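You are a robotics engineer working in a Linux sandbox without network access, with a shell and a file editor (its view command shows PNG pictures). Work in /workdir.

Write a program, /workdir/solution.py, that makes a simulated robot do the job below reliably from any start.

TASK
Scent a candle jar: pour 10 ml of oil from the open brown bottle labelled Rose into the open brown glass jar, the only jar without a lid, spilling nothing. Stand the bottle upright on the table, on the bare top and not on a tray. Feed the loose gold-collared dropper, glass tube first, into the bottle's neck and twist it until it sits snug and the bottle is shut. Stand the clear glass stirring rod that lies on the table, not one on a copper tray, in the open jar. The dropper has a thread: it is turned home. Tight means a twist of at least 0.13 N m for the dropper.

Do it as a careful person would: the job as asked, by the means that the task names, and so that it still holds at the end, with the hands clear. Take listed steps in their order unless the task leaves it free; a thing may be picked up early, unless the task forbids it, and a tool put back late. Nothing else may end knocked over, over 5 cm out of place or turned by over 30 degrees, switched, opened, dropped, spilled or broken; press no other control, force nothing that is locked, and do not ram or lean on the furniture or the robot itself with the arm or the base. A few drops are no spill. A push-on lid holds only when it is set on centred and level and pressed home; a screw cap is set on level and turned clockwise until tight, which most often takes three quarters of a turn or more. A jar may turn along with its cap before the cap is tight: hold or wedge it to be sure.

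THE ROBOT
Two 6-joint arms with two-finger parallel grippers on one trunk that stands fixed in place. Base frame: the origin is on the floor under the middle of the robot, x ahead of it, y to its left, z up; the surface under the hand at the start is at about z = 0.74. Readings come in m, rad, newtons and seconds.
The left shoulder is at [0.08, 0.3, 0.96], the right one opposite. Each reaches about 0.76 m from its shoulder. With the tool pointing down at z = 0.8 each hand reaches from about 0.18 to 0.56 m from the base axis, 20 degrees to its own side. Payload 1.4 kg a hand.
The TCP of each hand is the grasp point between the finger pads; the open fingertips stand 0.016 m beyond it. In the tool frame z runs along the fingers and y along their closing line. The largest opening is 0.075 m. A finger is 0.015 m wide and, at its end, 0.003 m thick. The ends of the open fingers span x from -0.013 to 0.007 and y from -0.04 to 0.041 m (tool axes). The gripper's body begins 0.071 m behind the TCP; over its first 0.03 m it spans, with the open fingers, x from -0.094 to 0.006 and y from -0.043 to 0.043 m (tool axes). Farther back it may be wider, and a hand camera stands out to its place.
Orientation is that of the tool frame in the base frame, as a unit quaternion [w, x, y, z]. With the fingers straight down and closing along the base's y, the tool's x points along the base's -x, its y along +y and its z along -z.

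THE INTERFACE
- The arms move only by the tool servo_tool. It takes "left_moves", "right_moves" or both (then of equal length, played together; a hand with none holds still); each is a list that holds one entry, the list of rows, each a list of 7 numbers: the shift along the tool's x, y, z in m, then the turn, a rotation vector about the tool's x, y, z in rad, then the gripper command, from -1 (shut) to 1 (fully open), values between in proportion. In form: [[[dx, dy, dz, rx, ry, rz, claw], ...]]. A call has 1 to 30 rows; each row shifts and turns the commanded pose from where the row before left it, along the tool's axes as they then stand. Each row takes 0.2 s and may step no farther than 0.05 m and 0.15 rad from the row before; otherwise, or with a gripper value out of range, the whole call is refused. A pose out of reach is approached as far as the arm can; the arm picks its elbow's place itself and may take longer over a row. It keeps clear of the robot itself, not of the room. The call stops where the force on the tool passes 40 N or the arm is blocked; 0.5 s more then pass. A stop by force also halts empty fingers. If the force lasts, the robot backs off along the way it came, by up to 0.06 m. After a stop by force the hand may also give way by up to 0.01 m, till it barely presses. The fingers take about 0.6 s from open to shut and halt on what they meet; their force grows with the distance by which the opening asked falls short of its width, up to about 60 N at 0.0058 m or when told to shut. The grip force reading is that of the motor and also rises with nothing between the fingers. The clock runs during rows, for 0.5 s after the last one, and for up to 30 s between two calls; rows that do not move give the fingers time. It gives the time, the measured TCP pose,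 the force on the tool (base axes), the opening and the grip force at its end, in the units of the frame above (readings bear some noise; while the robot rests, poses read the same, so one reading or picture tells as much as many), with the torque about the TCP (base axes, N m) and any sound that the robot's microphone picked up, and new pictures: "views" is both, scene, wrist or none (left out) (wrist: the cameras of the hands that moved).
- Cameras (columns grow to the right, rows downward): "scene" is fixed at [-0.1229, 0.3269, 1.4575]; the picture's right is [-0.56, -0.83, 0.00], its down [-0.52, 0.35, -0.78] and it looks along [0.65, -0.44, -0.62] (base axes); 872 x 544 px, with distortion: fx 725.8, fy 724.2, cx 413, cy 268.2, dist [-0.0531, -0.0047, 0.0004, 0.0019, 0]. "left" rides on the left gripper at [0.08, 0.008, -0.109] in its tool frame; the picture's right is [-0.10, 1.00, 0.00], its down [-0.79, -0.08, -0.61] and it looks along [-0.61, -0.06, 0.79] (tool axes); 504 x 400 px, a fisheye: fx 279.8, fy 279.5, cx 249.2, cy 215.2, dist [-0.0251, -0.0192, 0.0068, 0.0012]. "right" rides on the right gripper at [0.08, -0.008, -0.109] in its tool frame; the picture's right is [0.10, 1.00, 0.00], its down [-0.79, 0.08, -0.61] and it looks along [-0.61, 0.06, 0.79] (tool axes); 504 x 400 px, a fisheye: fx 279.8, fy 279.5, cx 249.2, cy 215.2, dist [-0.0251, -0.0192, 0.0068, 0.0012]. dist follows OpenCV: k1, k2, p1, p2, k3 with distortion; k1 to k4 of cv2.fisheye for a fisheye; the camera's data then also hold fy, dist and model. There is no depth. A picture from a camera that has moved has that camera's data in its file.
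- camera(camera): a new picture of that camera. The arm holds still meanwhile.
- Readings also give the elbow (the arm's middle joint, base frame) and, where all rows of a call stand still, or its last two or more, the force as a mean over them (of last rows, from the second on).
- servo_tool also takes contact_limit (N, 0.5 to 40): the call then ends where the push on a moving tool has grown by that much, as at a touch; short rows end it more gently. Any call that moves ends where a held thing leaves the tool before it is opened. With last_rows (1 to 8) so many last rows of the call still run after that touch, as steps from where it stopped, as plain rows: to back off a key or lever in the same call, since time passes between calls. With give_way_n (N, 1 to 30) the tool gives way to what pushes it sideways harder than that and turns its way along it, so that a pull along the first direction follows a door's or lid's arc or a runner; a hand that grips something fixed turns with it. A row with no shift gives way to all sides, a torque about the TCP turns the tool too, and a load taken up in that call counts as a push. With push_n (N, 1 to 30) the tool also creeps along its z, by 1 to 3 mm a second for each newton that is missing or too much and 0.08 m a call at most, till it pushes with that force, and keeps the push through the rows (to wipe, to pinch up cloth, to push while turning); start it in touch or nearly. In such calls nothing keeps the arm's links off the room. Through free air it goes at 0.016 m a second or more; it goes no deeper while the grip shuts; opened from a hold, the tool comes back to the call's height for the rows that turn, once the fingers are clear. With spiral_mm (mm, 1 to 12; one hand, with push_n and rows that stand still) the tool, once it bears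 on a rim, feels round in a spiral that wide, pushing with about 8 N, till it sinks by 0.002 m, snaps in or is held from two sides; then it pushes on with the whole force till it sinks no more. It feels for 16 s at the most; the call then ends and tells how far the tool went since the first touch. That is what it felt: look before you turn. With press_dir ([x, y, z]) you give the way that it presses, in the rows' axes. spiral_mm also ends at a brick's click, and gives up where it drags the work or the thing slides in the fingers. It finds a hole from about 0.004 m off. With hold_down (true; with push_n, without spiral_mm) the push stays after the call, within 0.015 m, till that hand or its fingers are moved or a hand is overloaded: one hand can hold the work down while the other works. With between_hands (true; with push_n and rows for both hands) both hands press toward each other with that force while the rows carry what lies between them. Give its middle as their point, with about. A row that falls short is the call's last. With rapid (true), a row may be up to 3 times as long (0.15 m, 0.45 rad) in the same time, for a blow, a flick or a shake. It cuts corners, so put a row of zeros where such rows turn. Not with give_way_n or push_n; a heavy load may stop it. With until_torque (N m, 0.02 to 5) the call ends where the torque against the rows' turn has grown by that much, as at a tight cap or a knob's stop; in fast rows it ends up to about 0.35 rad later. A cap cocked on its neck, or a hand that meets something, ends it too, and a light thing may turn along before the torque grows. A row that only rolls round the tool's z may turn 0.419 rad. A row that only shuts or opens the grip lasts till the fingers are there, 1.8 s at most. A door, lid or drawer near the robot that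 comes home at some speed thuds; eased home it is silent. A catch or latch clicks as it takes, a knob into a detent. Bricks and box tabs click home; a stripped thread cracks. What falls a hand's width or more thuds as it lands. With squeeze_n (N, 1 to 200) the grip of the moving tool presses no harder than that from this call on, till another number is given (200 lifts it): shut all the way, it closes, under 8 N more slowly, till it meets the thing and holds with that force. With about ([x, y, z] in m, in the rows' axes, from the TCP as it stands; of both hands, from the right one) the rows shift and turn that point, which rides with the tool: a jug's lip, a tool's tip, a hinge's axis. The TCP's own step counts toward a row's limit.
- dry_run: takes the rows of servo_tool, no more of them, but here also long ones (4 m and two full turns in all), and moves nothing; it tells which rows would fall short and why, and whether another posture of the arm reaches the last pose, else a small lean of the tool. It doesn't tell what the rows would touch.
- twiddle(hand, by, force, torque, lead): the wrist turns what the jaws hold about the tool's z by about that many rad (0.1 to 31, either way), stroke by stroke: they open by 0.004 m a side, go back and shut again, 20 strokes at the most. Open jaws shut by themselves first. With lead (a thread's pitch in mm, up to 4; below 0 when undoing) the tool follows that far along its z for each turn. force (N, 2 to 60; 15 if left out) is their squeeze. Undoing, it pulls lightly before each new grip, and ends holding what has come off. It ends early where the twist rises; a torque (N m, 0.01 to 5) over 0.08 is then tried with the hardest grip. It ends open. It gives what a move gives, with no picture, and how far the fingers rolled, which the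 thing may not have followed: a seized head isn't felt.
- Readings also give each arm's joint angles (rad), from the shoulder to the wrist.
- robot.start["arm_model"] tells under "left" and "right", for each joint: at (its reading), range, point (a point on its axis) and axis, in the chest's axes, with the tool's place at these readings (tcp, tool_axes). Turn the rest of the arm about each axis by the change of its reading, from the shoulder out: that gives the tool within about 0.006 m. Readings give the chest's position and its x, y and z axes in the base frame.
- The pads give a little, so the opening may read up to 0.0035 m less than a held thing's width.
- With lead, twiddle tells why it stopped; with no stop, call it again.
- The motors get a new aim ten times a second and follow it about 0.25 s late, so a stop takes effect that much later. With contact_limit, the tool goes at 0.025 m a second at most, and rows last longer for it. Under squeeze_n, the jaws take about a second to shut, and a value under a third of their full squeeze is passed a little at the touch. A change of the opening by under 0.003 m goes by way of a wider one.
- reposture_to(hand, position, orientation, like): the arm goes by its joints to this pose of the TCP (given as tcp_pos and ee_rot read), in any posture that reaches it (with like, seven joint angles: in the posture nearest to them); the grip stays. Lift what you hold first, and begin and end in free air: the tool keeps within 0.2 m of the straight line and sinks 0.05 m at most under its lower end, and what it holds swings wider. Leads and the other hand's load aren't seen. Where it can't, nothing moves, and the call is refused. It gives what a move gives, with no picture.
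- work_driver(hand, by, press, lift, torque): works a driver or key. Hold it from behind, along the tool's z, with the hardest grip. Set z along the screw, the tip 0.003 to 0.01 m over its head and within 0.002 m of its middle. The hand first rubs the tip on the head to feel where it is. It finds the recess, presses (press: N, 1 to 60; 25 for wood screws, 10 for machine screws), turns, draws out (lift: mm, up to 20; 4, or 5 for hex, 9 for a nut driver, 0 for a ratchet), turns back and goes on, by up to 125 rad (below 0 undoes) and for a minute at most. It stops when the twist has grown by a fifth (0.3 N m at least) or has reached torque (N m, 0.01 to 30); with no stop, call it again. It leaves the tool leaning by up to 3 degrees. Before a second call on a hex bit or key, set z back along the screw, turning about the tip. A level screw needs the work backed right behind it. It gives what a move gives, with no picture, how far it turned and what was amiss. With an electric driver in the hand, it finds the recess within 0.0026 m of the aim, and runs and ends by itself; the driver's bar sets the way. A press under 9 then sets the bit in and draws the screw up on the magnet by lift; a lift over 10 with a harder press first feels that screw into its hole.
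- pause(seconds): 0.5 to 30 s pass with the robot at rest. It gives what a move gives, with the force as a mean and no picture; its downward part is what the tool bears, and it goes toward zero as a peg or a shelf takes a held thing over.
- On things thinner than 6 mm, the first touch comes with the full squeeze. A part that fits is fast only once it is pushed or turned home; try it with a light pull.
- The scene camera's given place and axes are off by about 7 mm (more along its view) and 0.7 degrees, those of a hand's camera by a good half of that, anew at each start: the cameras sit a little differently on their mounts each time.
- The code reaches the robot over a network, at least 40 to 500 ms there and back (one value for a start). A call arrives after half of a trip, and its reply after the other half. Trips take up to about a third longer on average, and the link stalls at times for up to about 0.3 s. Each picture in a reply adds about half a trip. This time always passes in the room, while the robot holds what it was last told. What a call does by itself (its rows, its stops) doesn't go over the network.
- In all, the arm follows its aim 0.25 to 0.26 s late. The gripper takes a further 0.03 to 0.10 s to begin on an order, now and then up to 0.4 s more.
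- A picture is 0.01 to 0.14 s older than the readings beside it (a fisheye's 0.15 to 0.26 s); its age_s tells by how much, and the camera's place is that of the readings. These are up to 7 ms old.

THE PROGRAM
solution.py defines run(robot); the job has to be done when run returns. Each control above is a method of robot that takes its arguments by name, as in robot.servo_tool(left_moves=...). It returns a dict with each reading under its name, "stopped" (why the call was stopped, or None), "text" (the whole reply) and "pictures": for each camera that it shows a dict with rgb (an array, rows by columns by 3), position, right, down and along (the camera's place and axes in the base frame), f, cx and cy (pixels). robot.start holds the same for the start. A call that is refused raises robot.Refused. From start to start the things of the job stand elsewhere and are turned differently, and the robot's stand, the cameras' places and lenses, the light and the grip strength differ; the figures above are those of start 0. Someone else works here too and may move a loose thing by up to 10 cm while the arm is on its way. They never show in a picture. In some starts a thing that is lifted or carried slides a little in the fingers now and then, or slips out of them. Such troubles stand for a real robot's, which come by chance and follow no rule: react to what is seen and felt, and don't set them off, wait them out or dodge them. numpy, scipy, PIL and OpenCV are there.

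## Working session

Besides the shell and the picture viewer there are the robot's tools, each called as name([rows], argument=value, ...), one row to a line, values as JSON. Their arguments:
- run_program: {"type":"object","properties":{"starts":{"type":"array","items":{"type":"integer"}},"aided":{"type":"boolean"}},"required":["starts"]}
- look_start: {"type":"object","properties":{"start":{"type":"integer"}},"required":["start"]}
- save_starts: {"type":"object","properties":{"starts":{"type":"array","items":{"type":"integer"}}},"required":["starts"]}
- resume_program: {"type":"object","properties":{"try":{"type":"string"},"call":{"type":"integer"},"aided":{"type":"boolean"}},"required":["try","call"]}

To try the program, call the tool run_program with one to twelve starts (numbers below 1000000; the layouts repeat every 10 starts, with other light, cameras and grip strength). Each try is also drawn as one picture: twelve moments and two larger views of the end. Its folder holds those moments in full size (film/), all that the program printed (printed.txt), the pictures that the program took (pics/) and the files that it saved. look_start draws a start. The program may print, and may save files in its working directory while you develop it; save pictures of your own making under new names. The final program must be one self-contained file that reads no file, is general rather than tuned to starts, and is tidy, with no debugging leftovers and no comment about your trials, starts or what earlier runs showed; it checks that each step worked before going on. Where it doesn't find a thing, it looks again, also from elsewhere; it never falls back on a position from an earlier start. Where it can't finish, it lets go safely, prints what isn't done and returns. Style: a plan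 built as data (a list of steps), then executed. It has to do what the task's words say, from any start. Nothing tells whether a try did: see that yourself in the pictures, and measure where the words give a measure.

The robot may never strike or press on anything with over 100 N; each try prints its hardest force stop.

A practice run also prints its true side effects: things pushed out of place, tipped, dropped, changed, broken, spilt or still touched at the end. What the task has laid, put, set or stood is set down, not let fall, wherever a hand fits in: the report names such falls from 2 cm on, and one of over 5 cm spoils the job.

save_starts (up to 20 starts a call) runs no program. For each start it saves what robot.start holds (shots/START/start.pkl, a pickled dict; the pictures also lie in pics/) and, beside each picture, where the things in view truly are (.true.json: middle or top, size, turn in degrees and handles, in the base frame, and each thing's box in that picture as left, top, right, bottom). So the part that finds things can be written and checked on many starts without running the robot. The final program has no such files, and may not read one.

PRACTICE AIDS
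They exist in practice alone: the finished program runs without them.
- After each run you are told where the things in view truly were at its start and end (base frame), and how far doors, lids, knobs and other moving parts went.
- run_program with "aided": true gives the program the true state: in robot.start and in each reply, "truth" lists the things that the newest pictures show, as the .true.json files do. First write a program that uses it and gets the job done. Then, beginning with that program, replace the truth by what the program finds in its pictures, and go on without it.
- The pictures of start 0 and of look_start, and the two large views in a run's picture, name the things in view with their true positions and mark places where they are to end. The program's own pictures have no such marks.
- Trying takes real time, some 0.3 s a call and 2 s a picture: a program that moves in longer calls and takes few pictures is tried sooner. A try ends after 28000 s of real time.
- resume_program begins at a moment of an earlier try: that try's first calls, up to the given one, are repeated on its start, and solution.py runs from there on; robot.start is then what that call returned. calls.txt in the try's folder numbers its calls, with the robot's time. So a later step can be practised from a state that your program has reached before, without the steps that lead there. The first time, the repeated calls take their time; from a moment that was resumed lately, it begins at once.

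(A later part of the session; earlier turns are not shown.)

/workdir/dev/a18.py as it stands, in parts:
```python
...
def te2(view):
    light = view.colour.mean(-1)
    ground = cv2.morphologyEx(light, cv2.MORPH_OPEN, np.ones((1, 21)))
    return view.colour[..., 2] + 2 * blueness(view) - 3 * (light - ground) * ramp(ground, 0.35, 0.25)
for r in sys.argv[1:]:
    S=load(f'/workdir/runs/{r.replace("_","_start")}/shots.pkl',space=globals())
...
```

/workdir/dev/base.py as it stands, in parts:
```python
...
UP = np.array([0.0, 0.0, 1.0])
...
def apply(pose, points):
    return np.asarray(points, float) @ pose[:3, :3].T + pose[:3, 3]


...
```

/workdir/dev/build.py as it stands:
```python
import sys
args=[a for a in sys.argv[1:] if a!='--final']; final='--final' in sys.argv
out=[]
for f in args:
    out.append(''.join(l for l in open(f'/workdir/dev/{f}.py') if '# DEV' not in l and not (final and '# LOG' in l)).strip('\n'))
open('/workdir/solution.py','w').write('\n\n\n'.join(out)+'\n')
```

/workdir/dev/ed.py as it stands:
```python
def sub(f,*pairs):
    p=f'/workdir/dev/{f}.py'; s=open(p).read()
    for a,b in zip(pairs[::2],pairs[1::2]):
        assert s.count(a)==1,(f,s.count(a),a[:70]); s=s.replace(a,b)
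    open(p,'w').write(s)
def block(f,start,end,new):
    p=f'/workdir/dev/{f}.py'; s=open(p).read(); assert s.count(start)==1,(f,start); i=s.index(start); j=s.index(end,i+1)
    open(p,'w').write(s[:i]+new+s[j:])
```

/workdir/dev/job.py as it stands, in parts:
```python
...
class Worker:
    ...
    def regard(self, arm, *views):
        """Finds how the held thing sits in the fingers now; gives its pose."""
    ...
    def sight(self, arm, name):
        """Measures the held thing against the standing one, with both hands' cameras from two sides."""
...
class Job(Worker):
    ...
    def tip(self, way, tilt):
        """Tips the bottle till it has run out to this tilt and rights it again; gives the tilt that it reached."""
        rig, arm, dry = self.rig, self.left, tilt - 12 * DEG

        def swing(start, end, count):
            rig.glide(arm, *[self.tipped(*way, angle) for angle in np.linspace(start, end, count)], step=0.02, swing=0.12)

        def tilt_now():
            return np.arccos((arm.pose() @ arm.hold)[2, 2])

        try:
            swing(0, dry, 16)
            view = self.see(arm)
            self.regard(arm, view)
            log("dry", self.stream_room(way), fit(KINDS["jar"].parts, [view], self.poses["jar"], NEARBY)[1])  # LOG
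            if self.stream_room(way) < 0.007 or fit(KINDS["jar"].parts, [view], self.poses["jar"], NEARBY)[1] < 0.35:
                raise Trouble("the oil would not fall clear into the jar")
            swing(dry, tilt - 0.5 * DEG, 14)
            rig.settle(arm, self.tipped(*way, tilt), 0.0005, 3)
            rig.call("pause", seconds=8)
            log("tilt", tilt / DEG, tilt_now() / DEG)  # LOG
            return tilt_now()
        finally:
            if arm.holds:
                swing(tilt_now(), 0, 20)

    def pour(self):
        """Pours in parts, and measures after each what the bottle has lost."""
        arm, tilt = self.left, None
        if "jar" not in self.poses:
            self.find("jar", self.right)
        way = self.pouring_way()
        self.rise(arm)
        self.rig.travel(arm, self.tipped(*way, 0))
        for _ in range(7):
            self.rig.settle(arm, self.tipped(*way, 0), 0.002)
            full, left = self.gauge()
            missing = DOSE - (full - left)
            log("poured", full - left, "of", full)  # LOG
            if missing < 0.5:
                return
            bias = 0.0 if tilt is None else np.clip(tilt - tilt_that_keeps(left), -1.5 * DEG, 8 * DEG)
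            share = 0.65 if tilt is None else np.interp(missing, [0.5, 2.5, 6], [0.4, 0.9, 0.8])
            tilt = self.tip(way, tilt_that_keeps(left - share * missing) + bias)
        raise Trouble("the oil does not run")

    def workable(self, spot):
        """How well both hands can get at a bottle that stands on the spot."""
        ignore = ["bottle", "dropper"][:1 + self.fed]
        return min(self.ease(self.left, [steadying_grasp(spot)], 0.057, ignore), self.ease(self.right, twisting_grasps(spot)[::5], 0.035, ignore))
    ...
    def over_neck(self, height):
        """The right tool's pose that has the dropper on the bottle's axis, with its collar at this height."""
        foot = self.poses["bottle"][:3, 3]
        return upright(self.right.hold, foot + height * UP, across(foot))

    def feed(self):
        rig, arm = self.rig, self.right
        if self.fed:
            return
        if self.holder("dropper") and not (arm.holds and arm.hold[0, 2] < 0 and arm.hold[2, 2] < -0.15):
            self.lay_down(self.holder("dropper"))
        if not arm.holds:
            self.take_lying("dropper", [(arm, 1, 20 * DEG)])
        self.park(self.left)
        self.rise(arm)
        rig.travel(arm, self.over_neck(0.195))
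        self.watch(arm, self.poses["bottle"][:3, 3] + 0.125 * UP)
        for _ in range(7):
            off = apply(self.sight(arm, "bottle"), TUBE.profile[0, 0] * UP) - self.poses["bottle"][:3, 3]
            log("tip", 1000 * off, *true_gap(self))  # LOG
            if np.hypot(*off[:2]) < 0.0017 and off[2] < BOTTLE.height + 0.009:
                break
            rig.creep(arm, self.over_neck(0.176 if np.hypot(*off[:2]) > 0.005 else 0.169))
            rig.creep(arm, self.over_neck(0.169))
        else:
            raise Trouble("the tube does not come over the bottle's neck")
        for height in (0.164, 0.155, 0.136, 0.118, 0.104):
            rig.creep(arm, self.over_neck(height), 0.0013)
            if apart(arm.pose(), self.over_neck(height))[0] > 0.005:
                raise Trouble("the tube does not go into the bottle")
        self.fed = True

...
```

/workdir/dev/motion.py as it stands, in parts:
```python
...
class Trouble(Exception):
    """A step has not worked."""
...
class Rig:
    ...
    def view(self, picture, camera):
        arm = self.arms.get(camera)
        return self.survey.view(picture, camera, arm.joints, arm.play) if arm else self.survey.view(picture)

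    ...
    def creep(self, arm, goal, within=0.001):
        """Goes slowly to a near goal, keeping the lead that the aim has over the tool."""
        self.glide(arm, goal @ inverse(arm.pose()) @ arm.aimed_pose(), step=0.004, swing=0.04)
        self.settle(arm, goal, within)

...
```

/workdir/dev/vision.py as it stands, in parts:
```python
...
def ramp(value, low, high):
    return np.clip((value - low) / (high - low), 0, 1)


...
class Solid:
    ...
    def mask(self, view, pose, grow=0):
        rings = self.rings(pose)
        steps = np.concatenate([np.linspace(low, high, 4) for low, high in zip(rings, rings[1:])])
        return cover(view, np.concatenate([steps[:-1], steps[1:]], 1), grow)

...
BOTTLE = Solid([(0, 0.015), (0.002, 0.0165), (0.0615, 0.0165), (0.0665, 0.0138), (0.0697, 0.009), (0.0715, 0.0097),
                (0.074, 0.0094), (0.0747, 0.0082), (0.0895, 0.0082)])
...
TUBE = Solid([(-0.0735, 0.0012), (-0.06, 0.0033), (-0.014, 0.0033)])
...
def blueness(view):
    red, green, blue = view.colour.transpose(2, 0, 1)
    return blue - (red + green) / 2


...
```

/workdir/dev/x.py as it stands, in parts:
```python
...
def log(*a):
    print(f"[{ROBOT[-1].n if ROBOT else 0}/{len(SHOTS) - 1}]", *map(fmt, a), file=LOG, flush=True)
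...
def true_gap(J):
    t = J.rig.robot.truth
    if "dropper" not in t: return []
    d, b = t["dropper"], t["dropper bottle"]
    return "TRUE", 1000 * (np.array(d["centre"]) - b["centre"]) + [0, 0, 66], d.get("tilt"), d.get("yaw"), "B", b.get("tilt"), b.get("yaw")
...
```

View /tmp/m0.png

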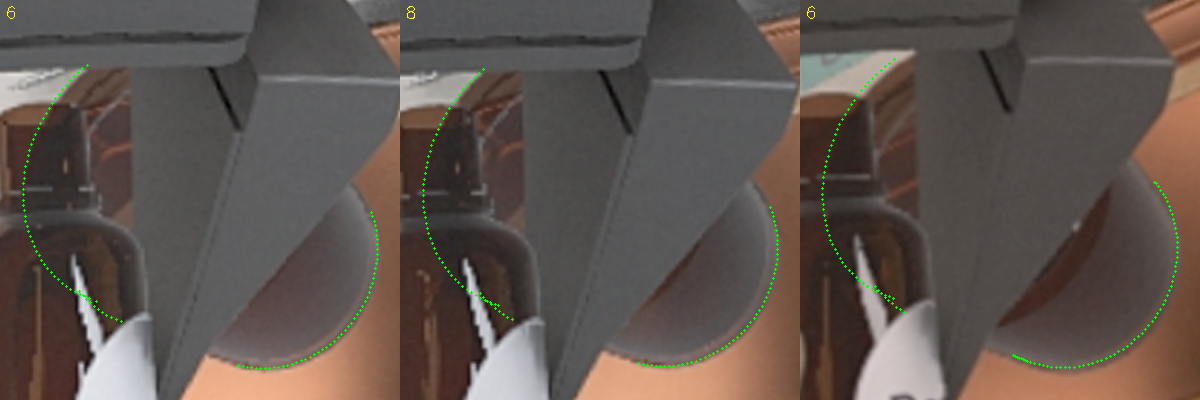

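```bash
cd /workdir/dev; python3 - <<'E'
from ed import *
sub('vision','''    return view.colour[..., 2] + 2 * blueness(view)
''','''    """The yellowish tube shows less blue than a light ground, and lighter than a dark one."""
    light = view.colour.mean(-1)
    ground = cv2.morphologyEx(light, cv2.MORPH_OPEN, np.ones((1, 21)))
    return view.colour[..., 2] + 2 * blueness(view) - 3 * (light - ground) * ramp(ground, 0.35, 0.25)
''')
sub('job','''            self.regard(arm, view)
            log("dry"''','''            view.free &= ~BOTTLE.mask(view, self.regard(arm, view), 2)
            log("dry"''','NEARBY)[1] < 0.35:','NEARBY)[1] < 0.4:')
block('job','        for _ in range(7):\n            off = apply','        self.fed = True','''        for _ in range(7):
            aside, height = self.tube_tip()
            if aside < 0.0017 and height < BOTTLE.height + 0.009:
                break
            rig.creep(arm, self.over_neck(0.176 if aside > 0.005 else 0.169))
            rig.creep(arm, self.over_neck(0.169))
        else:
            raise Trouble("the tube does not come over the bottle's neck")
        rig.creep(arm, self.over_neck(0.154), 0.004)
        aside, height = self.tube_tip()
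        if aside > 0.007 or height > BOTTLE.height - 0.002:
            raise Trouble("the tube does not go into the bottle")
        for height in (0.136, 0.118, 0.105):
            rig.creep(arm, self.over_neck(height), 0.002)
''')
sub('job','''    def feed(self):''','''    def tube_tip(self):
        """How far the tip of the dropper's tube is from the bottle's axis, and how high above its foot."""
        off = apply(self.sight(self.right, "bottle"), TUBE.profile[0, 0] * UP) - self.poses["bottle"][:3, 3]
        log("tip", 1000 * off, *true_gap(self))  # LOG
        return np.hypot(*off[:2]), off[2]

    def feed(self):''')
E
python3 build.py base survey motion vision job devtools x e7
```

```text
(no output)
```

run_program(starts=[10,11,12,13,14,15,16,17,18,19], aided=true)

```text
start 10: the program ran to its end; ended at 706 s after 361 calls; force stops 0; side effects: none; picture: runs/024_start10/film.png
truly, at the start (base frame, m): dropper bottle middle [0.465, 0.13, 0.787], turned -90.0 degrees; candle jar middle [0.548, 0.095, 0.785], turned -50.0 degrees; white table top [0.53, 0.0, 0.74], turned -90.0 degrees; glass stirring rod middle [0.32, -0.029, 0.744], turned -119.0 degrees; scent wheel chart middle [0.468, 0.358, 0.74], its own corners [[0.531, 0.421, 0.74], [0.405, 0.421, 0.74], [0.405, 0.295, 0.74], [0.531, 0.295, 0.74]], 100% lying open; scent wheel chart middle [0.475, -0.367, 0.74], its own corners [[0.413, -0.303, 0.74], [0.411, -0.429, 0.741], [0.537, -0.431, 0.74], [0.539, -0.305, 0.74]], 100% lying open; fragrance sheet middle [0.539, -0.231, 0.74], its own corners [[0.645, -0.287, 0.74], [0.644, -0.173, 0.74], [0.432, -0.175, 0.74], [0.433, -0.289, 0.74]], 100% lying open; pen middle [0.545, -0.448, 0.744], turned -4.0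 degrees; fragrance sheet middle [0.51, 0.489, 0.74], its own corners [[0.617, 0.434, 0.74], [0.615, 0.548, 0.74], [0.403, 0.545, 0.74], [0.405, 0.431, 0.741]], 100% lying open; pen middle [0.553, -0.484, 0.744], turned 1.0 degrees; dropper middle [0.354, 0.06, 0.751], turned -90.0 degrees; copper tray middle [0.533, 0.095, 0.747], turned -89.0 degrees; instruction card middle [0.54, -0.09, 0.74], turned -91.0 degrees; pen middle [0.561, -0.52, 0.744], turned 6.0 degrees; wooden wick holder middle [0.529, 0.051, 0.743], turned 1.0 degrees; round-headed scent strip middle [0.595, 0.078, 0.751], turned 43.0 degrees
truly, at the end (base frame, m): dropper bottle middle [0.376, 0.235, 0.785], turned -94.0 degrees; candle jar middle [0.548, 0.095, 0.785], turned -50.0 degrees; white table top [0.53, 0.0, 0.74], turned -90.0 degrees; glass stirring rod middle [0.566, 0.088, 0.807], turned 157.0 degrees; dropper middle [0.376, 0.235, 0.801], turned 178.0 degrees; scent wheel chart middle [0.475, -0.367, 0.74], its own corners [[0.413, -0.303, 0.74], [0.411, -0.429, 0.741], [0.537, -0.431, 0.74], [0.539, -0.305, 0.74]], 100% lying open; scent wheel chart middle [0.468, 0.358, 0.74], its own corners [[0.531, 0.421, 0.74], [0.405, 0.421, 0.74], [0.405, 0.295, 0.74], [0.531, 0.295, 0.74]], 100% lying open; fragrance sheet middle [0.51, 0.489, 0.74], its own corners [[0.617, 0.434, 0.74], [0.615, 0.548, 0.74], [0.403, 0.545, 0.74], [0.405, 0.431, 0.741]], 100% lying open; pen middle [0.545, -0.448, 0.744], turned -4.0 degrees; pen middle [0.553, -0.484, 0.744], turned 1.0 degrees; pen middle [0.561, -0.52, 0.744], turned 6.0 degrees; fragrance sheet middle [0.539, -0.231, 0.74], its own corners [[0.645, -0.287, 0.74], [0.644, -0.173, 0.74], [0.432, -0.175, 0.74], [0.433, -0.289,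 0.74]], 100% lying open; instruction card middle [0.525, 0.625, 0.74], turned -88.0 degrees; kitchen scale middle [0.56, -0.66, 0.749], turned -90.0 degrees; probe thermometer middle [0.521, 0.736, 0.749], turned -1.0 degrees; ink pad middle [0.679, -0.387, 0.745], turned -90.0 degrees
truly, parts that move: ink pad's lid turns from 0 (shut) to 180 (open) degrees: 180 at the start, 180 to 180 on the way, 180 at the end; unit button slides from 0 (shut) to 1 (open) mm: -0 at the start, -0 to -0 on the way, -0 at the end; hold button slides from 0 (shut) to 1 (open) mm: -0 at the start, -0 to -0 on the way, -0 at the end; power button slides from 0 (shut) to 1 (open) mm: -0 at the start, -0 to -0 on the way, -0 at the end
The job is done.

start 11: the program ran to its end; ended at 802 s after 404 calls; force stops 0; side effects: something was spilt; picture: runs/024_start11/film.png
truly, at the start (base frame, m): dropper bottle middle [0.466, 0.192, 0.787], turned -90.0 degrees; candle jar middle [0.548, 0.195, 0.785], turned -50.0 degrees; white table top [0.53, 0.1, 0.74], turned -90.0 degrees; glass stirring rod middle [0.379, -0.063, 0.744], turned -123.0 degrees; scent wheel chart middle [0.475, -0.267, 0.74], its own corners [[0.413, -0.203, 0.74], [0.411, -0.329, 0.741], [0.537, -0.331, 0.74], [0.539, -0.205, 0.74]], 100% lying open; pen middle [0.545, -0.348, 0.744], turned -4.0 degrees; dropper middle [0.354, 0.16, 0.751], turned -90.0 degrees; pen middle [0.553, -0.384, 0.744], turned 1.0 degrees; copper tray middle [0.533, 0.195, 0.747], turned -89.0 degrees; scent wheel chart middle [0.468, 0.458, 0.74], its own corners [[0.531, 0.521, 0.74], [0.405, 0.521, 0.74], [0.405, 0.395, 0.74], [0.531, 0.395, 0.74]], 100% lying open; unit button middle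 [0.447, 0.106, 0.758], slid to -0.0 (shut 0.0, open 0.001); pen middle [0.561, -0.42, 0.744], turned 6.0 degrees; power button middle [0.437, 0.101, 0.758], slid to -0.0 (shut 0.0, open 0.001); wooden wick holder middle [0.529, 0.151, 0.743], turned 1.0 degrees; hold button middle [0.447, 0.096, 0.758], slid to -0.0 (shut 0.0, open 0.001); probe thermometer middle [0.532, 0.104, 0.749], turned 2.0 degrees
truly, at the end (base frame, m): dropper bottle middle [0.394, 0.269, 0.785], turned -94.0 degrees; candle jar middle [0.548, 0.195, 0.785], turned -50.0 degrees; white table top [0.53, 0.1, 0.74], turned -90.0 degrees; glass stirring rod middle [0.379, -0.063, 0.744], turned -123.0 degrees; dropper middle [0.394, 0.269, 0.804], turned 138.0 degrees; scent wheel chart middle [0.468, 0.458, 0.74], its own corners [[0.531, 0.521, 0.74], [0.405, 0.521, 0.74], [0.405, 0.395, 0.74], [0.531, 0.395, 0.74]], 100% lying open; scent wheel chart middle [0.475, -0.267, 0.74], its own corners [[0.413, -0.203, 0.74], [0.411, -0.329, 0.741], [0.537, -0.331, 0.74], [0.539, -0.205, 0.74]], 100% lying open; fragrance sheet middle [0.51, 0.589, 0.74], its own corners [[0.617, 0.534, 0.74], [0.615, 0.648, 0.74], [0.403, 0.645, 0.74], [0.405, 0.531, 0.741]], 100% lying open; pen middle [0.553, -0.384, 0.744], turned 1.0 degrees; pen middle [0.545, -0.348, 0.744], turned -4.0 degrees; kitchen scale tare button middle [0.474, -0.615, 0.759], slid to -0.0 (shut 0.0, open 0.002); pen middle [0.561, -0.42, 0.744], turned 6.0 degrees; kitchen scale middle [0.56, -0.56, 0.749], turned -90.0 degrees; copper tray middle [0.533, 0.195, 0.747], turned -89.0 degrees; power button middle [0.453, 0.106, 0.758], slid to -0.0 (shut 0.0, open 0.001); unit button middle [0.463, 0.111, 0.758], slid to -0.0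 (shut 0.0, open 0.001)
truly, parts that move: unit button slides from 0 (shut) to 1 (open) mm: -0 at the start, -0 to -0 on the way, -0 at the end; power button slides from 0 (shut) to 1 (open) mm: -0 at the start, -0 to -0 on the way, -0 at the end; hold button slides from 0 (shut) to 1 (open) mm: -0 at the start, -0 to -0 on the way, -0 at the end; kitchen scale tare button slides from 0 (shut) to 2 (open) mm: -0 at the start, -0 to -0 on the way, -0 at the end
While trying to feed the dropper into the bottle and twist it tight: the fingers have missed the dropper.
While trying to feed the dropper into the bottle and twist it tight: the fingers have missed the dropper.
While trying to feed the dropper into the bottle and twist it tight: the fingers have missed the dropper.
While trying to feed the dropper into the bottle and twist it tight: the fingers have missed the dropper.
While trying to feed the dropper into the bottle and twist it tight: the fingers have missed the dropper.
While trying to feed the dropper into the bottle and twist it tight: the fingers have missed the dropper.
Not done: feed the dropper into the bottle and twist it tight; stand the rod in the jar; clear the hands.

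start 12: the program ran to its end; ended at 623 s after 326 calls; force stops 0; side effects: none; picture: runs/024_start12/film.png
truly, at the start (base frame, m): dropper bottle middle [0.515, 0.23, 0.787], turned -90.0 degrees; candle jar middle [0.598, 0.195, 0.785], turned -50.0 degrees; white table top [0.58, 0.1, 0.74], turned -90.0 degrees; glass stirring rod middle [0.372, -0.031, 0.744], turned -111.0 degrees; dropper middle [0.404, 0.16, 0.751], turned -90.0 degrees; scent wheel chart middle [0.525, -0.267, 0.74], its own corners [[0.463, -0.203, 0.74], [0.461, -0.329, 0.741], [0.587, -0.331, 0.74], [0.589, -0.205, 0.74]], 100% lying open; pen middle [0.595, -0.348, 0.744], turned -4.0 degrees; scent wheel chart middle [0.518, 0.458, 0.74], its own corners [[0.581, 0.521, 0.74], [0.455, 0.521, 0.74], [0.455, 0.395, 0.74], [0.581, 0.395, 0.74]], 100% lying open; unit button middle [0.497, 0.106, 0.758], slid to -0.0 (shut 0.0, open 0.001); power button middle [0.487, 0.101, 0.758], slid to -0.0 (shut 0.0, open 0.001); copper tray middle [0.583, 0.195, 0.747], turned -89.0 degrees; pen middle [0.603, -0.384, 0.744], turned 1.0 degrees; hold button middle [0.497, 0.096, 0.758], slid to -0.0 (shut 0.0, open 0.001); probe thermometer middle [0.582, 0.104, 0.749], turned 2.0 degrees; wooden wick holder middle [0.579, 0.151, 0.743], turned 1.0 degrees; pen middle [0.611, -0.42, 0.744], turned 6.0 degrees
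truly, at the end (base frame, m): dropper bottle middle [0.369, 0.269, 0.785], turned -84.0 degrees; candle jar middle [0.598, 0.195, 0.785], turned -50.0 degrees; white table top [0.58, 0.1, 0.74], turned -90.0 degrees; glass stirring rod middle [0.617, 0.192, 0.807], turned 168.0 degrees; dropper middle [0.369, 0.269, 0.801], turned -178.0 degrees; scent wheel chart middle [0.518, 0.458, 0.74], its own corners [[0.581, 0.521, 0.74], [0.455, 0.521, 0.74], [0.455, 0.395, 0.74], [0.581, 0.395, 0.74]], 100% lying open; scent wheel chart middle [0.525, -0.267, 0.74], its own corners [[0.463, -0.203, 0.74], [0.461, -0.329, 0.741], [0.587, -0.331, 0.74], [0.589, -0.205, 0.74]], 100% lying open; kitchen scale tare button middle [0.524, -0.615, 0.759], slid to -0.0 (shut 0.0, open 0.002); pen middle [0.595, -0.348, 0.744], turned -4.0 degrees; pen middle [0.603, -0.384, 0.744], turned 1.0 degrees; fragrance sheet middle [0.56, 0.589, 0.74], its own corners [[0.667, 0.534, 0.74], [0.665, 0.648, 0.74], [0.453, 0.645, 0.74], [0.455, 0.531, 0.741]], 100% lying open; pen middle [0.611, -0.42, 0.744], turned 6.0 degrees; kitchen scale middle [0.61, -0.56, 0.749], turned -90.0 degrees; copper tray middle [0.583, 0.195, 0.747], turned -89.0 degrees; power button middle [0.487, 0.101, 0.758], slid to -0.0 (shut 0.0, open 0.001); unit button middle [0.497, 0.106, 0.758], slid to -0.0 (shut 0.0, open 0.001)
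truly, parts that move: unit button slides from 0 (shut) to 1 (open) mm: -0 at the start, -0 to -0 on the way, -0 at the end; power button slides from 0 (shut) to 1 (open) mm: -0 at the start, -0 to -0 on the way, -0 at the end; hold button slides from 0 (shut) to 1 (open) mm: -0 at the start, -0 to -0 on the way, -0 at the end; kitchen scale tare button slides from 0 (shut) to 2 (open) mm: -0 at the start, -0 to -0 on the way, -0 at the end
The job is done.

start 13: the program ran to its end; ended at 674 s after 331 calls; force stops 0; side effects: none; picture: runs/024_start13/film.png
truly, at the start (base frame, m): dropper bottle middle [0.518, 0.032, 0.787], turned -64.0 degrees; candle jar middle [0.598, 0.045, 0.785], turned -50.0 degrees; white table top [0.58, -0.05, 0.74], turned -90.0 degrees; glass stirring rod middle [0.402, -0.117, 0.744], turned 79.0 degrees; scent wheel chart middle [0.518, 0.308, 0.74], its own corners [[0.581, 0.371, 0.74], [0.455, 0.371, 0.74], [0.455, 0.245, 0.74], [0.581, 0.245, 0.74]], 100% lying open; scent wheel chart middle [0.525, -0.417, 0.74], its own corners [[0.463, -0.353, 0.74], [0.461, -0.479, 0.741], [0.587, -0.481, 0.74], [0.589, -0.355, 0.74]], 100% lying open; fragrance sheet middle [0.589, -0.281, 0.74], its own corners [[0.695, -0.337, 0.74], [0.694, -0.223, 0.74], [0.482, -0.225, 0.74], [0.483, -0.339, 0.74]], 100% lying open; fragrance sheet middle [0.56, 0.439, 0.74], its own corners [[0.667, 0.384, 0.74], [0.665, 0.498, 0.74], [0.453, 0.495, 0.74], [0.455, 0.381, 0.741]], 100% lying open; instruction card middle [0.59, -0.14, 0.74], turned -91.0 degrees; hold button middle [0.497, -0.054, 0.758], slid to -0.0 (shut 0.0, open 0.001); power button middle [0.487, -0.049, 0.758], slid to -0.0 (shut 0.0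, open 0.001); unit button middle [0.497, -0.044, 0.758], slid to -0.0 (shut 0.0, open 0.001); pen middle [0.595, -0.498, 0.744], turned -4.0 degrees; probe thermometer middle [0.582, -0.046, 0.749], turned 2.0 degrees; dropper middle [0.404, 0.01, 0.751], turned -90.0 degrees; pen middle [0.603, -0.534, 0.744], turned 1.0 degrees
truly, at the end (base frame, m): dropper bottle middle [0.37, 0.189, 0.785], turned -109.0 degrees; candle jar middle [0.598, 0.045, 0.785], turned -50.0 degrees; white table top [0.58, -0.05, 0.74], turned -90.0 degrees; glass stirring rod middle [0.612, 0.055, 0.806], turned -148.0 degrees; dropper middle [0.37, 0.189, 0.801], turned 133.0 degrees; scent wheel chart middle [0.525, -0.417, 0.74], its own corners [[0.463, -0.353, 0.74], [0.461, -0.479, 0.741], [0.587, -0.481, 0.74], [0.589, -0.355, 0.74]], 100% lying open; scent wheel chart middle [0.518, 0.308, 0.74], its own corners [[0.581, 0.371, 0.74], [0.455, 0.371, 0.74], [0.455, 0.245, 0.74], [0.581, 0.245, 0.74]], 100% lying open; fragrance sheet middle [0.56, 0.439, 0.74], its own corners [[0.667, 0.384, 0.74], [0.665, 0.498, 0.74], [0.453, 0.495, 0.74], [0.455, 0.381, 0.741]], 100% lying open; pen middle [0.595, -0.498, 0.744], turned -4.0 degrees; instruction card middle [0.575, 0.575, 0.74], turned -88.0 degrees; pen middle [0.603, -0.534, 0.744], turned 1.0 degrees; fragrance sheet middle [0.589, -0.281, 0.74], its own corners [[0.695, -0.337, 0.74], [0.694, -0.223, 0.74], [0.482, -0.225, 0.74], [0.483, -0.339, 0.74]], 100% lying open; probe thermometer middle [0.571, 0.686, 0.749], turned -1.0 degrees; pen middle [0.611, -0.57, 0.744], turned 6.0 degrees; glass stirring rod middle [0.562, 0.729, 0.748], turned -2.0 degrees; wooden wick holder middle [0.568, 0.728, 0.743], turned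 -2.0 degrees
truly, parts that move: hold button slides from 0 (shut) to 1 (open) mm: -0 at the start, -0 to -0 on the way, -0 at the end; power button slides from 0 (shut) to 1 (open) mm: -0 at the start, -0 to -0 on the way, -0 at the end; unit button slides from 0 (shut) to 1 (open) mm: -0 at the start, -0 to -0 on the way, -0 at the end
The job is done.

start 14: the program ran to its end; ended at 653 s after 348 calls; force stops 0; side effects: none; picture: runs/024_start14/film.png
truly, at the start (base frame, m): dropper bottle middle [0.465, 0.13, 0.787], turned -90.0 degrees; candle jar middle [0.548, 0.095, 0.785], turned -50.0 degrees; white table top [0.53, 0.0, 0.74], turned -90.0 degrees; glass stirring rod middle [0.374, -0.172, 0.744], turned -115.0 degrees; scent wheel chart middle [0.468, 0.358, 0.74], its own corners [[0.531, 0.421, 0.74], [0.405, 0.421, 0.74], [0.405, 0.295, 0.74], [0.531, 0.295, 0.74]], 100% lying open; scent wheel chart middle [0.475, -0.367, 0.74], its own corners [[0.413, -0.303, 0.74], [0.411, -0.429, 0.741], [0.537, -0.431, 0.74], [0.539, -0.305, 0.74]], 100% lying open; fragrance sheet middle [0.539, -0.231, 0.74], its own corners [[0.645, -0.287, 0.74], [0.644, -0.173, 0.74], [0.432, -0.175, 0.74], [0.433, -0.289, 0.74]], 100% lying open; pen middle [0.545, -0.448, 0.744], turned -4.0 degrees; fragrance sheet middle [0.51, 0.489, 0.74], its own corners [[0.617, 0.434, 0.74], [0.615, 0.548, 0.74], [0.403, 0.545, 0.74], [0.405, 0.431, 0.741]], 100% lying open; pen middle [0.553, -0.484, 0.744], turned 1.0 degrees; dropper middle [0.354, 0.06, 0.751], turned -90.0 degrees; copper tray middle [0.533, 0.095, 0.747], turned -89.0 degrees; instruction card middle [0.54, -0.09, 0.74], turned -91.0 degrees; pen middle [0.561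, -0.52, 0.744], turned 6.0 degrees; wooden wick holder middle [0.529, 0.051, 0.743], turned 1.0 degrees; ink pad middle [0.679, -0.387, 0.745], turned -90.0 degrees
truly, at the end (base frame, m): dropper bottle middle [0.393, 0.213, 0.785], turned -109.0 degrees; candle jar middle [0.548, 0.095, 0.785], turned -50.0 degrees; white table top [0.53, 0.0, 0.74], turned -90.0 degrees; glass stirring rod middle [0.563, 0.107, 0.807], turned -139.0 degrees; dropper middle [0.393, 0.213, 0.801], turned 172.0 degrees; scent wheel chart middle [0.468, 0.358, 0.74], its own corners [[0.531, 0.421, 0.74], [0.405, 0.421, 0.74], [0.405, 0.295, 0.74], [0.531, 0.295, 0.74]], 100% lying open; scent wheel chart middle [0.475, -0.367, 0.74], its own corners [[0.413, -0.303, 0.74], [0.411, -0.429, 0.741], [0.537, -0.431, 0.74], [0.539, -0.305, 0.74]], 100% lying open; fragrance sheet middle [0.51, 0.489, 0.74], its own corners [[0.617, 0.434, 0.74], [0.615, 0.548, 0.74], [0.403, 0.545, 0.74], [0.405, 0.431, 0.741]], 100% lying open; pen middle [0.545, -0.448, 0.744], turned -4.0 degrees; pen middle [0.553, -0.484, 0.744], turned 1.0 degrees; pen middle [0.561, -0.52, 0.744], turned 6.0 degrees; fragrance sheet middle [0.539, -0.231, 0.74], its own corners [[0.645, -0.287, 0.74], [0.644, -0.173, 0.74], [0.432, -0.175, 0.74], [0.433, -0.289, 0.74]], 100% lying open; instruction card middle [0.525, 0.625, 0.74], turned -88.0 degrees; kitchen scale tare button middle [0.474, -0.715, 0.759], slid to -0.0 (shut 0.0, open 0.002); kitchen scale middle [0.56, -0.66, 0.749], turned -90.0 degrees; probe thermometer middle [0.521, 0.736, 0.749], turned -1.0 degrees
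truly, parts that move: ink pad's lid turns from 0 (shut) to 180 (open) degrees: 180 at the start, 180 to 180 on the way, 180 at the end; unit button slides from 0 (shut) to 1 (open) mm: -0 at the start, -0 to -0 on the way, -0 at the end; hold button slides from 0 (shut) to 1 (open) mm: -0 at the start, -0 to -0 on the way, -0 at the end; power button slides from 0 (shut) to 1 (open) mm: -0 at the start, -0 to -0 on the way, -0 at the end; kitchen scale tare button slides from 0 (shut) to 2 (open) mm: -0 at the start, -0 to -0 on the way, -0 at the end
While trying to stand the rod in the jar: the rod has slipped out of the fingers.
The job is done.

start 15: the program ran to its end; ended at 734 s after 362 calls; force stops 1, the hardest at 40 N; side effects: none; picture: runs/024_start15/film.png
truly, at the start (base frame, m): dropper bottle middle [0.467, 0.117, 0.787], turned 78.0 degrees; candle jar middle [0.548, 0.095, 0.785], turned -50.0 degrees; white table top [0.53, 0.0, 0.74], turned -90.0 degrees; glass stirring rod middle [0.307, -0.096, 0.744], turned 90.0 degrees; scent wheel chart middle [0.468, 0.358, 0.74], its own corners [[0.531, 0.421, 0.74], [0.405, 0.421, 0.74], [0.405, 0.295, 0.74], [0.531, 0.295, 0.74]], 100% lying open; scent wheel chart middle [0.475, -0.367, 0.74], its own corners [[0.413, -0.303, 0.74], [0.411, -0.429, 0.741], [0.537, -0.431, 0.74], [0.539, -0.305, 0.74]], 100% lying open; fragrance sheet middle [0.539, -0.231, 0.74], its own corners [[0.645, -0.287, 0.74], [0.644, -0.173, 0.74], [0.432, -0.175, 0.74], [0.433, -0.289, 0.74]], 100% lying open; pen middle [0.545, -0.448, 0.744], turned -4.0 degrees; fragrance sheet middle [0.51, 0.489, 0.74], its own corners [[0.617, 0.434, 0.74], [0.615, 0.548, 0.74], [0.403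, 0.545, 0.74], [0.405, 0.431, 0.741]], 100% lying open; pen middle [0.553, -0.484, 0.744], turned 1.0 degrees; dropper middle [0.354, 0.06, 0.751], turned -90.0 degrees; copper tray middle [0.533, 0.095, 0.747], turned -89.0 degrees; instruction card middle [0.54, -0.09, 0.74], turned -91.0 degrees; pen middle [0.561, -0.52, 0.744], turned 6.0 degrees; wooden wick holder middle [0.529, 0.051, 0.743], turned 1.0 degrees; ink pad middle [0.679, -0.387, 0.745], turned -90.0 degrees
truly, at the end (base frame, m): dropper bottle middle [0.397, 0.22, 0.785], turned 71.0 degrees; candle jar middle [0.548, 0.095, 0.785], turned -50.0 degrees; white table top [0.53, 0.0, 0.74], turned -90.0 degrees; glass stirring rod middle [0.565, 0.105, 0.807], turned 42.0 degrees; dropper middle [0.397, 0.22, 0.801], turned 136.0 degrees; scent wheel chart middle [0.475, -0.367, 0.74], its own corners [[0.413, -0.303, 0.74], [0.411, -0.429, 0.741], [0.537, -0.431, 0.74], [0.539, -0.305, 0.74]], 100% lying open; scent wheel chart middle [0.468, 0.358, 0.74], its own corners [[0.531, 0.421, 0.74], [0.405, 0.421, 0.74], [0.405, 0.295, 0.74], [0.531, 0.295, 0.74]], 100% lying open; fragrance sheet middle [0.51, 0.489, 0.74], its own corners [[0.617, 0.434, 0.74], [0.615, 0.548, 0.74], [0.403, 0.545, 0.74], [0.405, 0.431, 0.741]], 100% lying open; pen middle [0.545, -0.448, 0.744], turned -4.0 degrees; pen middle [0.553, -0.484, 0.744], turned 1.0 degrees; pen middle [0.561, -0.52, 0.744], turned 6.0 degrees; fragrance sheet middle [0.539, -0.231, 0.74], its own corners [[0.645, -0.287, 0.74], [0.644, -0.173, 0.74], [0.432, -0.175, 0.74], [0.433, -0.289, 0.74]], 100% lying open; instruction card middle [0.525, 0.625, 0.74], turned -88.0 degrees; kitchen scale tare button middle [0.474, -0.715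, 0.759], slid to -0.0 (shut 0.0, open 0.002); kitchen scale middle [0.56, -0.66, 0.749], turned -90.0 degrees; ink pad middle [0.679, -0.387, 0.745], turned -90.0 degrees
truly, parts that move: ink pad's lid turns from 0 (shut) to 180 (open) degrees: 180 at the start, 180 to 180 on the way, 180 at the end; unit button slides from 0 (shut) to 1 (open) mm: -0 at the start, -0 to -0 on the way, -0 at the end; hold button slides from 0 (shut) to 1 (open) mm: -0 at the start, -0 to -0 on the way, -0 at the end; power button slides from 0 (shut) to 1 (open) mm: -0 at the start, -0 to -0 on the way, -0 at the end; kitchen scale tare button slides from 0 (shut) to 2 (open) mm: -0 at the start, -0 to -0 on the way, -0 at the end
While trying to feed the dropper into the bottle and twist it tight: a move was stopped: stopped in row 9 (right hand): the force on the tool passed its limit at 40 N (the readings are from after the stop); the commanded pose is now the measured one.
The job is done.

start 16: the program ran to its end; ended at 699 s after 351 calls; force stops 0; side effects: none; picture: runs/024_start16/film.png
truly, at the start (base frame, m): dropper bottle middle [0.465, 0.13, 0.787], turned -90.0 degrees; candle jar middle [0.548, 0.095, 0.785], turned -50.0 degrees; white table top [0.53, 0.0, 0.74], turned -90.0 degrees; glass stirring rod middle [0.271, -0.198, 0.744], turned 156.0 degrees; scent wheel chart middle [0.468, 0.358, 0.74], its own corners [[0.531, 0.421, 0.74], [0.405, 0.421, 0.74], [0.405, 0.295, 0.74], [0.531, 0.295, 0.74]], 100% lying open; scent wheel chart middle [0.475, -0.367, 0.74], its own corners [[0.413, -0.303, 0.74], [0.411, -0.429, 0.741], [0.537, -0.431, 0.74], [0.539, -0.305, 0.74]], 100% lying open; fragrance sheet middle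 [0.539, -0.231, 0.74], its own corners [[0.645, -0.287, 0.74], [0.644, -0.173, 0.74], [0.432, -0.175, 0.74], [0.433, -0.289, 0.74]], 100% lying open; pen middle [0.545, -0.448, 0.744], turned -4.0 degrees; fragrance sheet middle [0.51, 0.489, 0.74], its own corners [[0.617, 0.434, 0.74], [0.615, 0.548, 0.74], [0.403, 0.545, 0.74], [0.405, 0.431, 0.741]], 100% lying open; pen middle [0.553, -0.484, 0.744], turned 1.0 degrees; dropper middle [0.354, 0.06, 0.751], turned -90.0 degrees; copper tray middle [0.533, 0.095, 0.747], turned -89.0 degrees; instruction card middle [0.54, -0.09, 0.74], turned -91.0 degrees; pen middle [0.561, -0.52, 0.744], turned 6.0 degrees; wooden wick holder middle [0.529, 0.051, 0.743], turned 1.0 degrees; hold button middle [0.447, -0.004, 0.758], slid to -0.0 (shut 0.0, open 0.001)
truly, at the end (base frame, m): dropper bottle middle [0.384, 0.237, 0.785], turned -109.0 degrees; candle jar middle [0.548, 0.095, 0.785], turned -50.0 degrees; white table top [0.53, 0.0, 0.74], turned -90.0 degrees; glass stirring rod middle [0.563, 0.106, 0.807], turned -141.0 degrees; dropper middle [0.384, 0.237, 0.801], turned 128.0 degrees; scent wheel chart middle [0.468, 0.358, 0.74], its own corners [[0.531, 0.421, 0.74], [0.405, 0.421, 0.74], [0.405, 0.295, 0.74], [0.531, 0.295, 0.74]], 100% lying open; scent wheel chart middle [0.475, -0.367, 0.74], its own corners [[0.413, -0.303, 0.74], [0.411, -0.429, 0.741], [0.537, -0.431, 0.74], [0.539, -0.305, 0.74]], 100% lying open; fragrance sheet middle [0.51, 0.489, 0.74], its own corners [[0.617, 0.434, 0.74], [0.615, 0.548, 0.74], [0.403, 0.545, 0.74], [0.405, 0.431, 0.741]], 100% lying open; pen middle [0.545, -0.448, 0.744], turned -4.0 degrees; pen middle [0.553, -0.484, 0.744], turned 1.0 degrees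; pen middle [0.561, -0.52, 0.744], turned 6.0 degrees; instruction card middle [0.525, 0.625, 0.74], turned -88.0 degrees; fragrance sheet middle [0.539, -0.231, 0.74], its own corners [[0.645, -0.287, 0.74], [0.644, -0.173, 0.74], [0.432, -0.175, 0.74], [0.433, -0.289, 0.74]], 100% lying open; kitchen scale tare button middle [0.474, -0.715, 0.759], slid to -0.0 (shut 0.0, open 0.002); kitchen scale middle [0.56, -0.66, 0.749], turned -90.0 degrees; ink pad middle [0.679, -0.387, 0.745], turned -90.0 degrees
truly, parts that move: hold button slides from 0 (shut) to 1 (open) mm: -0 at the start, -0 to -0 on the way, -0 at the end; ink pad's lid turns from 0 (shut) to 180 (open) degrees: 180 at the start, 180 to 180 on the way, 180 at the end; unit button slides from 0 (shut) to 1 (open) mm: -0 at the start, -0 to -0 on the way, -0 at the end; power button slides from 0 (shut) to 1 (open) mm: -0 at the start, -0 to -0 on the way, -0 at the end; kitchen scale tare button slides from 0 (shut) to 2 (open) mm: -0 at the start, -0 to -0 on the way, -0 at the end
The job is done.

start 17: the program ran to its end; ended at 864 s after 374 calls; force stops 0; side effects: none; picture: runs/024_start17/film.png
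truly, at the start (base frame, m): dropper bottle middle [0.466, 0.103, 0.787], turned -71.0 degrees; candle jar middle [0.548, 0.095, 0.785], turned -50.0 degrees; white table top [0.53, 0.0, 0.74], turned -90.0 degrees; glass stirring rod middle [0.354, -0.055, 0.744], turned -58.0 degrees; scent wheel chart middle [0.468, 0.358, 0.74], its own corners [[0.531, 0.421, 0.74], [0.405, 0.421, 0.74], [0.405, 0.295, 0.74], [0.531, 0.295, 0.74]], 100% lying open; scent wheel chart middle [0.475, -0.367, 0.74], its own corners [[0.413, -0.303, 0.74], [0.411, -0.429, 0.741], [0.537, -0.431, 0.74], [0.539, -0.305, 0.74]], 100% lying open; fragrance sheet middle [0.539, -0.231, 0.74], its own corners [[0.645, -0.287, 0.74], [0.644, -0.173, 0.74], [0.432, -0.175, 0.74], [0.433, -0.289, 0.74]], 100% lying open; pen middle [0.545, -0.448, 0.744], turned -4.0 degrees; fragrance sheet middle [0.51, 0.489, 0.74], its own corners [[0.617, 0.434, 0.74], [0.615, 0.548, 0.74], [0.403, 0.545, 0.74], [0.405, 0.431, 0.741]], 100% lying open; pen middle [0.553, -0.484, 0.744], turned 1.0 degrees; dropper middle [0.354, 0.06, 0.751], turned -90.0 degrees; copper tray middle [0.533, 0.095, 0.747], turned -89.0 degrees; instruction card middle [0.54, -0.09, 0.74], turned -91.0 degrees; pen middle [0.561, -0.52, 0.744], turned 6.0 degrees; wooden wick holder middle [0.529, 0.051, 0.743], turned 1.0 degrees; unit button middle [0.447, 0.006, 0.758], slid to -0.0 (shut 0.0, open 0.001)
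truly, at the end (base frame, m): dropper bottle middle [0.371, 0.237, 0.785], turned -75.0 degrees; candle jar middle [0.548, 0.095, 0.785], turned -50.0 degrees; white table top [0.53, 0.0, 0.74], turned -90.0 degrees; glass stirring rod middle [0.564, 0.108, 0.808], turned -140.0 degrees; dropper middle [0.371, 0.237, 0.801], turned 138.0 degrees; scent wheel chart middle [0.468, 0.358, 0.74], its own corners [[0.531, 0.421, 0.74], [0.405, 0.421, 0.74], [0.405, 0.295, 0.74], [0.531, 0.295, 0.74]], 100% lying open; scent wheel chart middle [0.475, -0.367, 0.74], its own corners [[0.413, -0.303, 0.74], [0.411, -0.429, 0.741], [0.537, -0.431, 0.74], [0.539, -0.305, 0.74]], 100% lying open; fragrance sheet middle [0.51, 0.489, 0.74], its own corners [[0.617, 0.434, 0.74], [0.615, 0.548, 0.74], [0.403, 0.545, 0.74], [0.405, 0.431, 0.741]], 100% lying open; pen middle [0.545, -0.448, 0.744], turned -4.0 degrees; pen middle [0.553, -0.484, 0.744], turned 1.0 degrees; pen middle [0.561, -0.52, 0.744], turned 6.0 degrees; instruction card middle [0.525, 0.625, 0.74], turned -88.0 degrees; fragrance sheet middle [0.539, -0.231, 0.74], its own corners [[0.645, -0.287, 0.74], [0.644, -0.173, 0.74], [0.432, -0.175, 0.74], [0.433, -0.289, 0.74]], 100% lying open; kitchen scale tare button middle [0.474, -0.715, 0.759], slid to -0.0 (shut 0.0, open 0.002); kitchen scale middle [0.56, -0.66, 0.749], turned -90.0 degrees; ink pad middle [0.679, -0.387, 0.745], turned -90.0 degrees
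truly, parts that move: unit button slides from 0 (shut) to 1 (open) mm: -0 at the start, -0 to -0 on the way, -0 at the end; ink pad's lid turns from 0 (shut) to 180 (open) degrees: 180 at the start, 180 to 180 on the way, 180 at the end; hold button slides from 0 (shut) to 1 (open) mm: -0 at the start, -0 to -0 on the way, -0 at the end; power button slides from 0 (shut) to 1 (open) mm: -0 at the start, -0 to -0 on the way, -0 at the end; kitchen scale tare button slides from 0 (shut) to 2 (open) mm: -0 at the start, -0 to -0 on the way, -0 at the end
While trying to feed the dropper into the bottle and twist it tight: the collar does not go over the bottle's neck.
The job is done.

start 18: the program ran to its end; ended at 738 s after 366 calls; force stops 0; side effects: none; picture: runs/024_start18/film.png
truly, at the start (base frame, m): dropper bottle middle [0.47, 0.07, 0.787], turned -20.0 degrees; candle jar middle [0.548, 0.045, 0.785], turned -50.0 degrees; white table top [0.53, -0.05, 0.74], turned -90.0 degrees; glass stirring rod middle [0.321, -0.087, 0.744], turned -99.0 degrees; scent wheel chart middle [0.468, 0.308, 0.74], its own corners [[0.531, 0.371, 0.74], [0.405, 0.371, 0.74], [0.405, 0.245, 0.74], [0.531, 0.245, 0.74]], 100% lying open; scent wheel chart middle [0.475, -0.417, 0.74], its own corners [[0.413, -0.353, 0.74], [0.411, -0.479, 0.741], [0.537, -0.481, 0.74], [0.539, -0.355, 0.74]], 100% lying open; fragrance sheet middle [0.539, -0.281, 0.74], its own corners [[0.645, -0.337, 0.74], [0.644, -0.223, 0.74], [0.432, -0.225, 0.74], [0.433, -0.339, 0.74]], 100% lying open; fragrance sheet middle [0.51, 0.439, 0.74], its own corners [[0.617, 0.384, 0.74], [0.615, 0.498, 0.74], [0.403, 0.495, 0.74], [0.405, 0.381, 0.741]], 100%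 lying open; instruction card middle [0.54, -0.14, 0.74], turned -91.0 degrees; hold button middle [0.447, -0.054, 0.758], slid to -0.0 (shut 0.0, open 0.001); pen middle [0.545, -0.498, 0.744], turned -4.0 degrees; power button middle [0.437, -0.049, 0.758], slid to -0.0 (shut 0.0, open 0.001); unit button middle [0.447, -0.044, 0.758], slid to -0.0 (shut 0.0, open 0.001); probe thermometer middle [0.532, -0.046, 0.749], turned 2.0 degrees; pen middle [0.553, -0.534, 0.744], turned 1.0 degrees; copper tray middle [0.533, 0.045, 0.747], turned -89.0 degrees
truly, at the end (base frame, m): dropper bottle middle [0.348, 0.119, 0.785], turned -46.0 degrees; candle jar middle [0.549, 0.046, 0.785], turned -50.0 degrees; white table top [0.53, -0.05, 0.74], turned -90.0 degrees; glass stirring rod middle [0.565, 0.056, 0.807], turned -144.0 degrees; scent wheel chart middle [0.475, -0.417, 0.74], its own corners [[0.413, -0.353, 0.74], [0.411, -0.479, 0.741], [0.537, -0.481, 0.74], [0.539, -0.355, 0.74]], 100% lying open; scent wheel chart middle [0.468, 0.308, 0.74], its own corners [[0.531, 0.371, 0.74], [0.405, 0.371, 0.74], [0.405, 0.245, 0.74], [0.531, 0.245, 0.74]], 100% lying open; fragrance sheet middle [0.51, 0.439, 0.74], its own corners [[0.617, 0.384, 0.74], [0.615, 0.498, 0.74], [0.403, 0.495, 0.74], [0.405, 0.381, 0.741]], 100% lying open; pen middle [0.545, -0.498, 0.744], turned -4.0 degrees; dropper middle [0.348, 0.119, 0.801], turned -174.0 degrees; pen middle [0.553, -0.534, 0.744], turned 1.0 degrees; instruction card middle [0.525, 0.575, 0.74], turned -88.0 degrees; fragrance sheet middle [0.539, -0.281, 0.74], its own corners [[0.645, -0.337, 0.74], [0.644, -0.223, 0.74], [0.432, -0.225, 0.74], [0.433, -0.339, 0.74]], 100% lying open; pen middle [0.561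, -0.57, 0.744], turned 6.0 degrees; instruction card middle [0.54, -0.14, 0.74], turned -91.0 degrees; kitchen scale tare button middle [0.474, -0.765, 0.759], slid to -0.0 (shut 0.0, open 0.002); ink pad middle [0.679, -0.437, 0.745], turned -90.0 degrees
truly, parts that move: hold button slides from 0 (shut) to 1 (open) mm: -0 at the start, -0 to -0 on the way, -0 at the end; power button slides from 0 (shut) to 1 (open) mm: -0 at the start, -0 to -0 on the way, -0 at the end; unit button slides from 0 (shut) to 1 (open) mm: -0 at the start, -0 to -0 on the way, -0 at the end; kitchen scale tare button slides from 0 (shut) to 2 (open) mm: -0 at the start, -0 to -0 on the way, -0 at the end
While trying to feed the dropper into the bottle and twist it tight: there is no way to grasp the dropper.
While trying to feed the dropper into the bottle and twist it tight: there is no way to grasp the dropper.
The job is done.

start 19: the program ran to its end; ended at 665 s after 352 calls; force stops 0; side effects: something was spilt; picture: runs/024_start19/film.png
truly, at the start (base frame, m): dropper bottle middle [0.465, 0.13, 0.787], turned -90.0 degrees; candle jar middle [0.548, 0.095, 0.785], turned -50.0 degrees; white table top [0.53, 0.0, 0.74], turned -90.0 degrees; glass stirring rod middle [0.328, -0.023, 0.744], turned 149.0 degrees; scent wheel chart middle [0.468, 0.358, 0.74], its own corners [[0.531, 0.421, 0.74], [0.405, 0.421, 0.74], [0.405, 0.295, 0.74], [0.531, 0.295, 0.74]], 100% lying open; scent wheel chart middle [0.475, -0.367, 0.74], its own corners [[0.413, -0.303, 0.74], [0.411, -0.429, 0.741], [0.537, -0.431, 0.74], [0.539, -0.305, 0.74]], 100% lying open; fragrance sheet middle [0.539, -0.231, 0.74], its own corners [[0.645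, -0.287, 0.74], [0.644, -0.173, 0.74], [0.432, -0.175, 0.74], [0.433, -0.289, 0.74]], 100% lying open; pen middle [0.545, -0.448, 0.744], turned -4.0 degrees; fragrance sheet middle [0.51, 0.489, 0.74], its own corners [[0.617, 0.434, 0.74], [0.615, 0.548, 0.74], [0.403, 0.545, 0.74], [0.405, 0.431, 0.741]], 100% lying open; pen middle [0.553, -0.484, 0.744], turned 1.0 degrees; dropper middle [0.354, 0.06, 0.751], turned -90.0 degrees; copper tray middle [0.533, 0.095, 0.747], turned -89.0 degrees; instruction card middle [0.54, -0.09, 0.74], turned -91.0 degrees; pen middle [0.561, -0.52, 0.744], turned 6.0 degrees; wooden wick holder middle [0.529, 0.051, 0.743], turned 1.0 degrees; unit button middle [0.447, 0.006, 0.758], slid to -0.0 (shut 0.0, open 0.001)
truly, at the end (base frame, m): dropper bottle middle [0.374, 0.229, 0.785], turned -69.0 degrees; candle jar middle [0.548, 0.095, 0.785], turned -50.0 degrees; white table top [0.53, 0.0, 0.74], turned -90.0 degrees; glass stirring rod middle [0.562, 0.107, 0.807], turned -142.0 degrees; dropper middle [0.374, 0.229, 0.801], turned 175.0 degrees; scent wheel chart middle [0.468, 0.358, 0.74], its own corners [[0.531, 0.421, 0.74], [0.405, 0.421, 0.74], [0.405, 0.295, 0.74], [0.531, 0.295, 0.74]], 100% lying open; scent wheel chart middle [0.475, -0.367, 0.74], its own corners [[0.413, -0.303, 0.74], [0.411, -0.429, 0.741], [0.537, -0.431, 0.74], [0.539, -0.305, 0.74]], 100% lying open; fragrance sheet middle [0.51, 0.489, 0.74], its own corners [[0.617, 0.434, 0.74], [0.615, 0.548, 0.74], [0.403, 0.545, 0.74], [0.405, 0.431, 0.741]], 100% lying open; pen middle [0.545, -0.448, 0.744], turned -4.0 degrees; pen middle [0.553, -0.484, 0.744], turned 1.0 degrees; pen middle [0.561, -0.52, 0.744], turned 6.0 degrees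; instruction card middle [0.525, 0.625, 0.74], turned -88.0 degrees; fragrance sheet middle [0.539, -0.231, 0.74], its own corners [[0.645, -0.287, 0.74], [0.644, -0.173, 0.74], [0.432, -0.175, 0.74], [0.433, -0.289, 0.74]], 100% lying open; kitchen scale tare button middle [0.474, -0.715, 0.759], slid to -0.0 (shut 0.0, open 0.002); kitchen scale middle [0.56, -0.66, 0.749], turned -90.0 degrees; probe thermometer middle [0.521, 0.736, 0.749], turned -1.0 degrees
truly, parts that move: unit button slides from 0 (shut) to 1 (open) mm: -0 at the start, -0 to -0 on the way, -0 at the end; ink pad's lid turns from 0 (shut) to 180 (open) degrees: 180 at the start, 180 to 180 on the way, 180 at the end; power button slides from 0 (shut) to 1 (open) mm: -0 at the start, -0 to -0 on the way, -0 at the end; hold button slides from 0 (shut) to 1 (open) mm: -0 at the start, -0 to -0 on the way, -0 at the end; kitchen scale tare button slides from 0 (shut) to 2 (open) mm: -0 at the start, -0 to -0 on the way, -0 at the end
The job is done.
```

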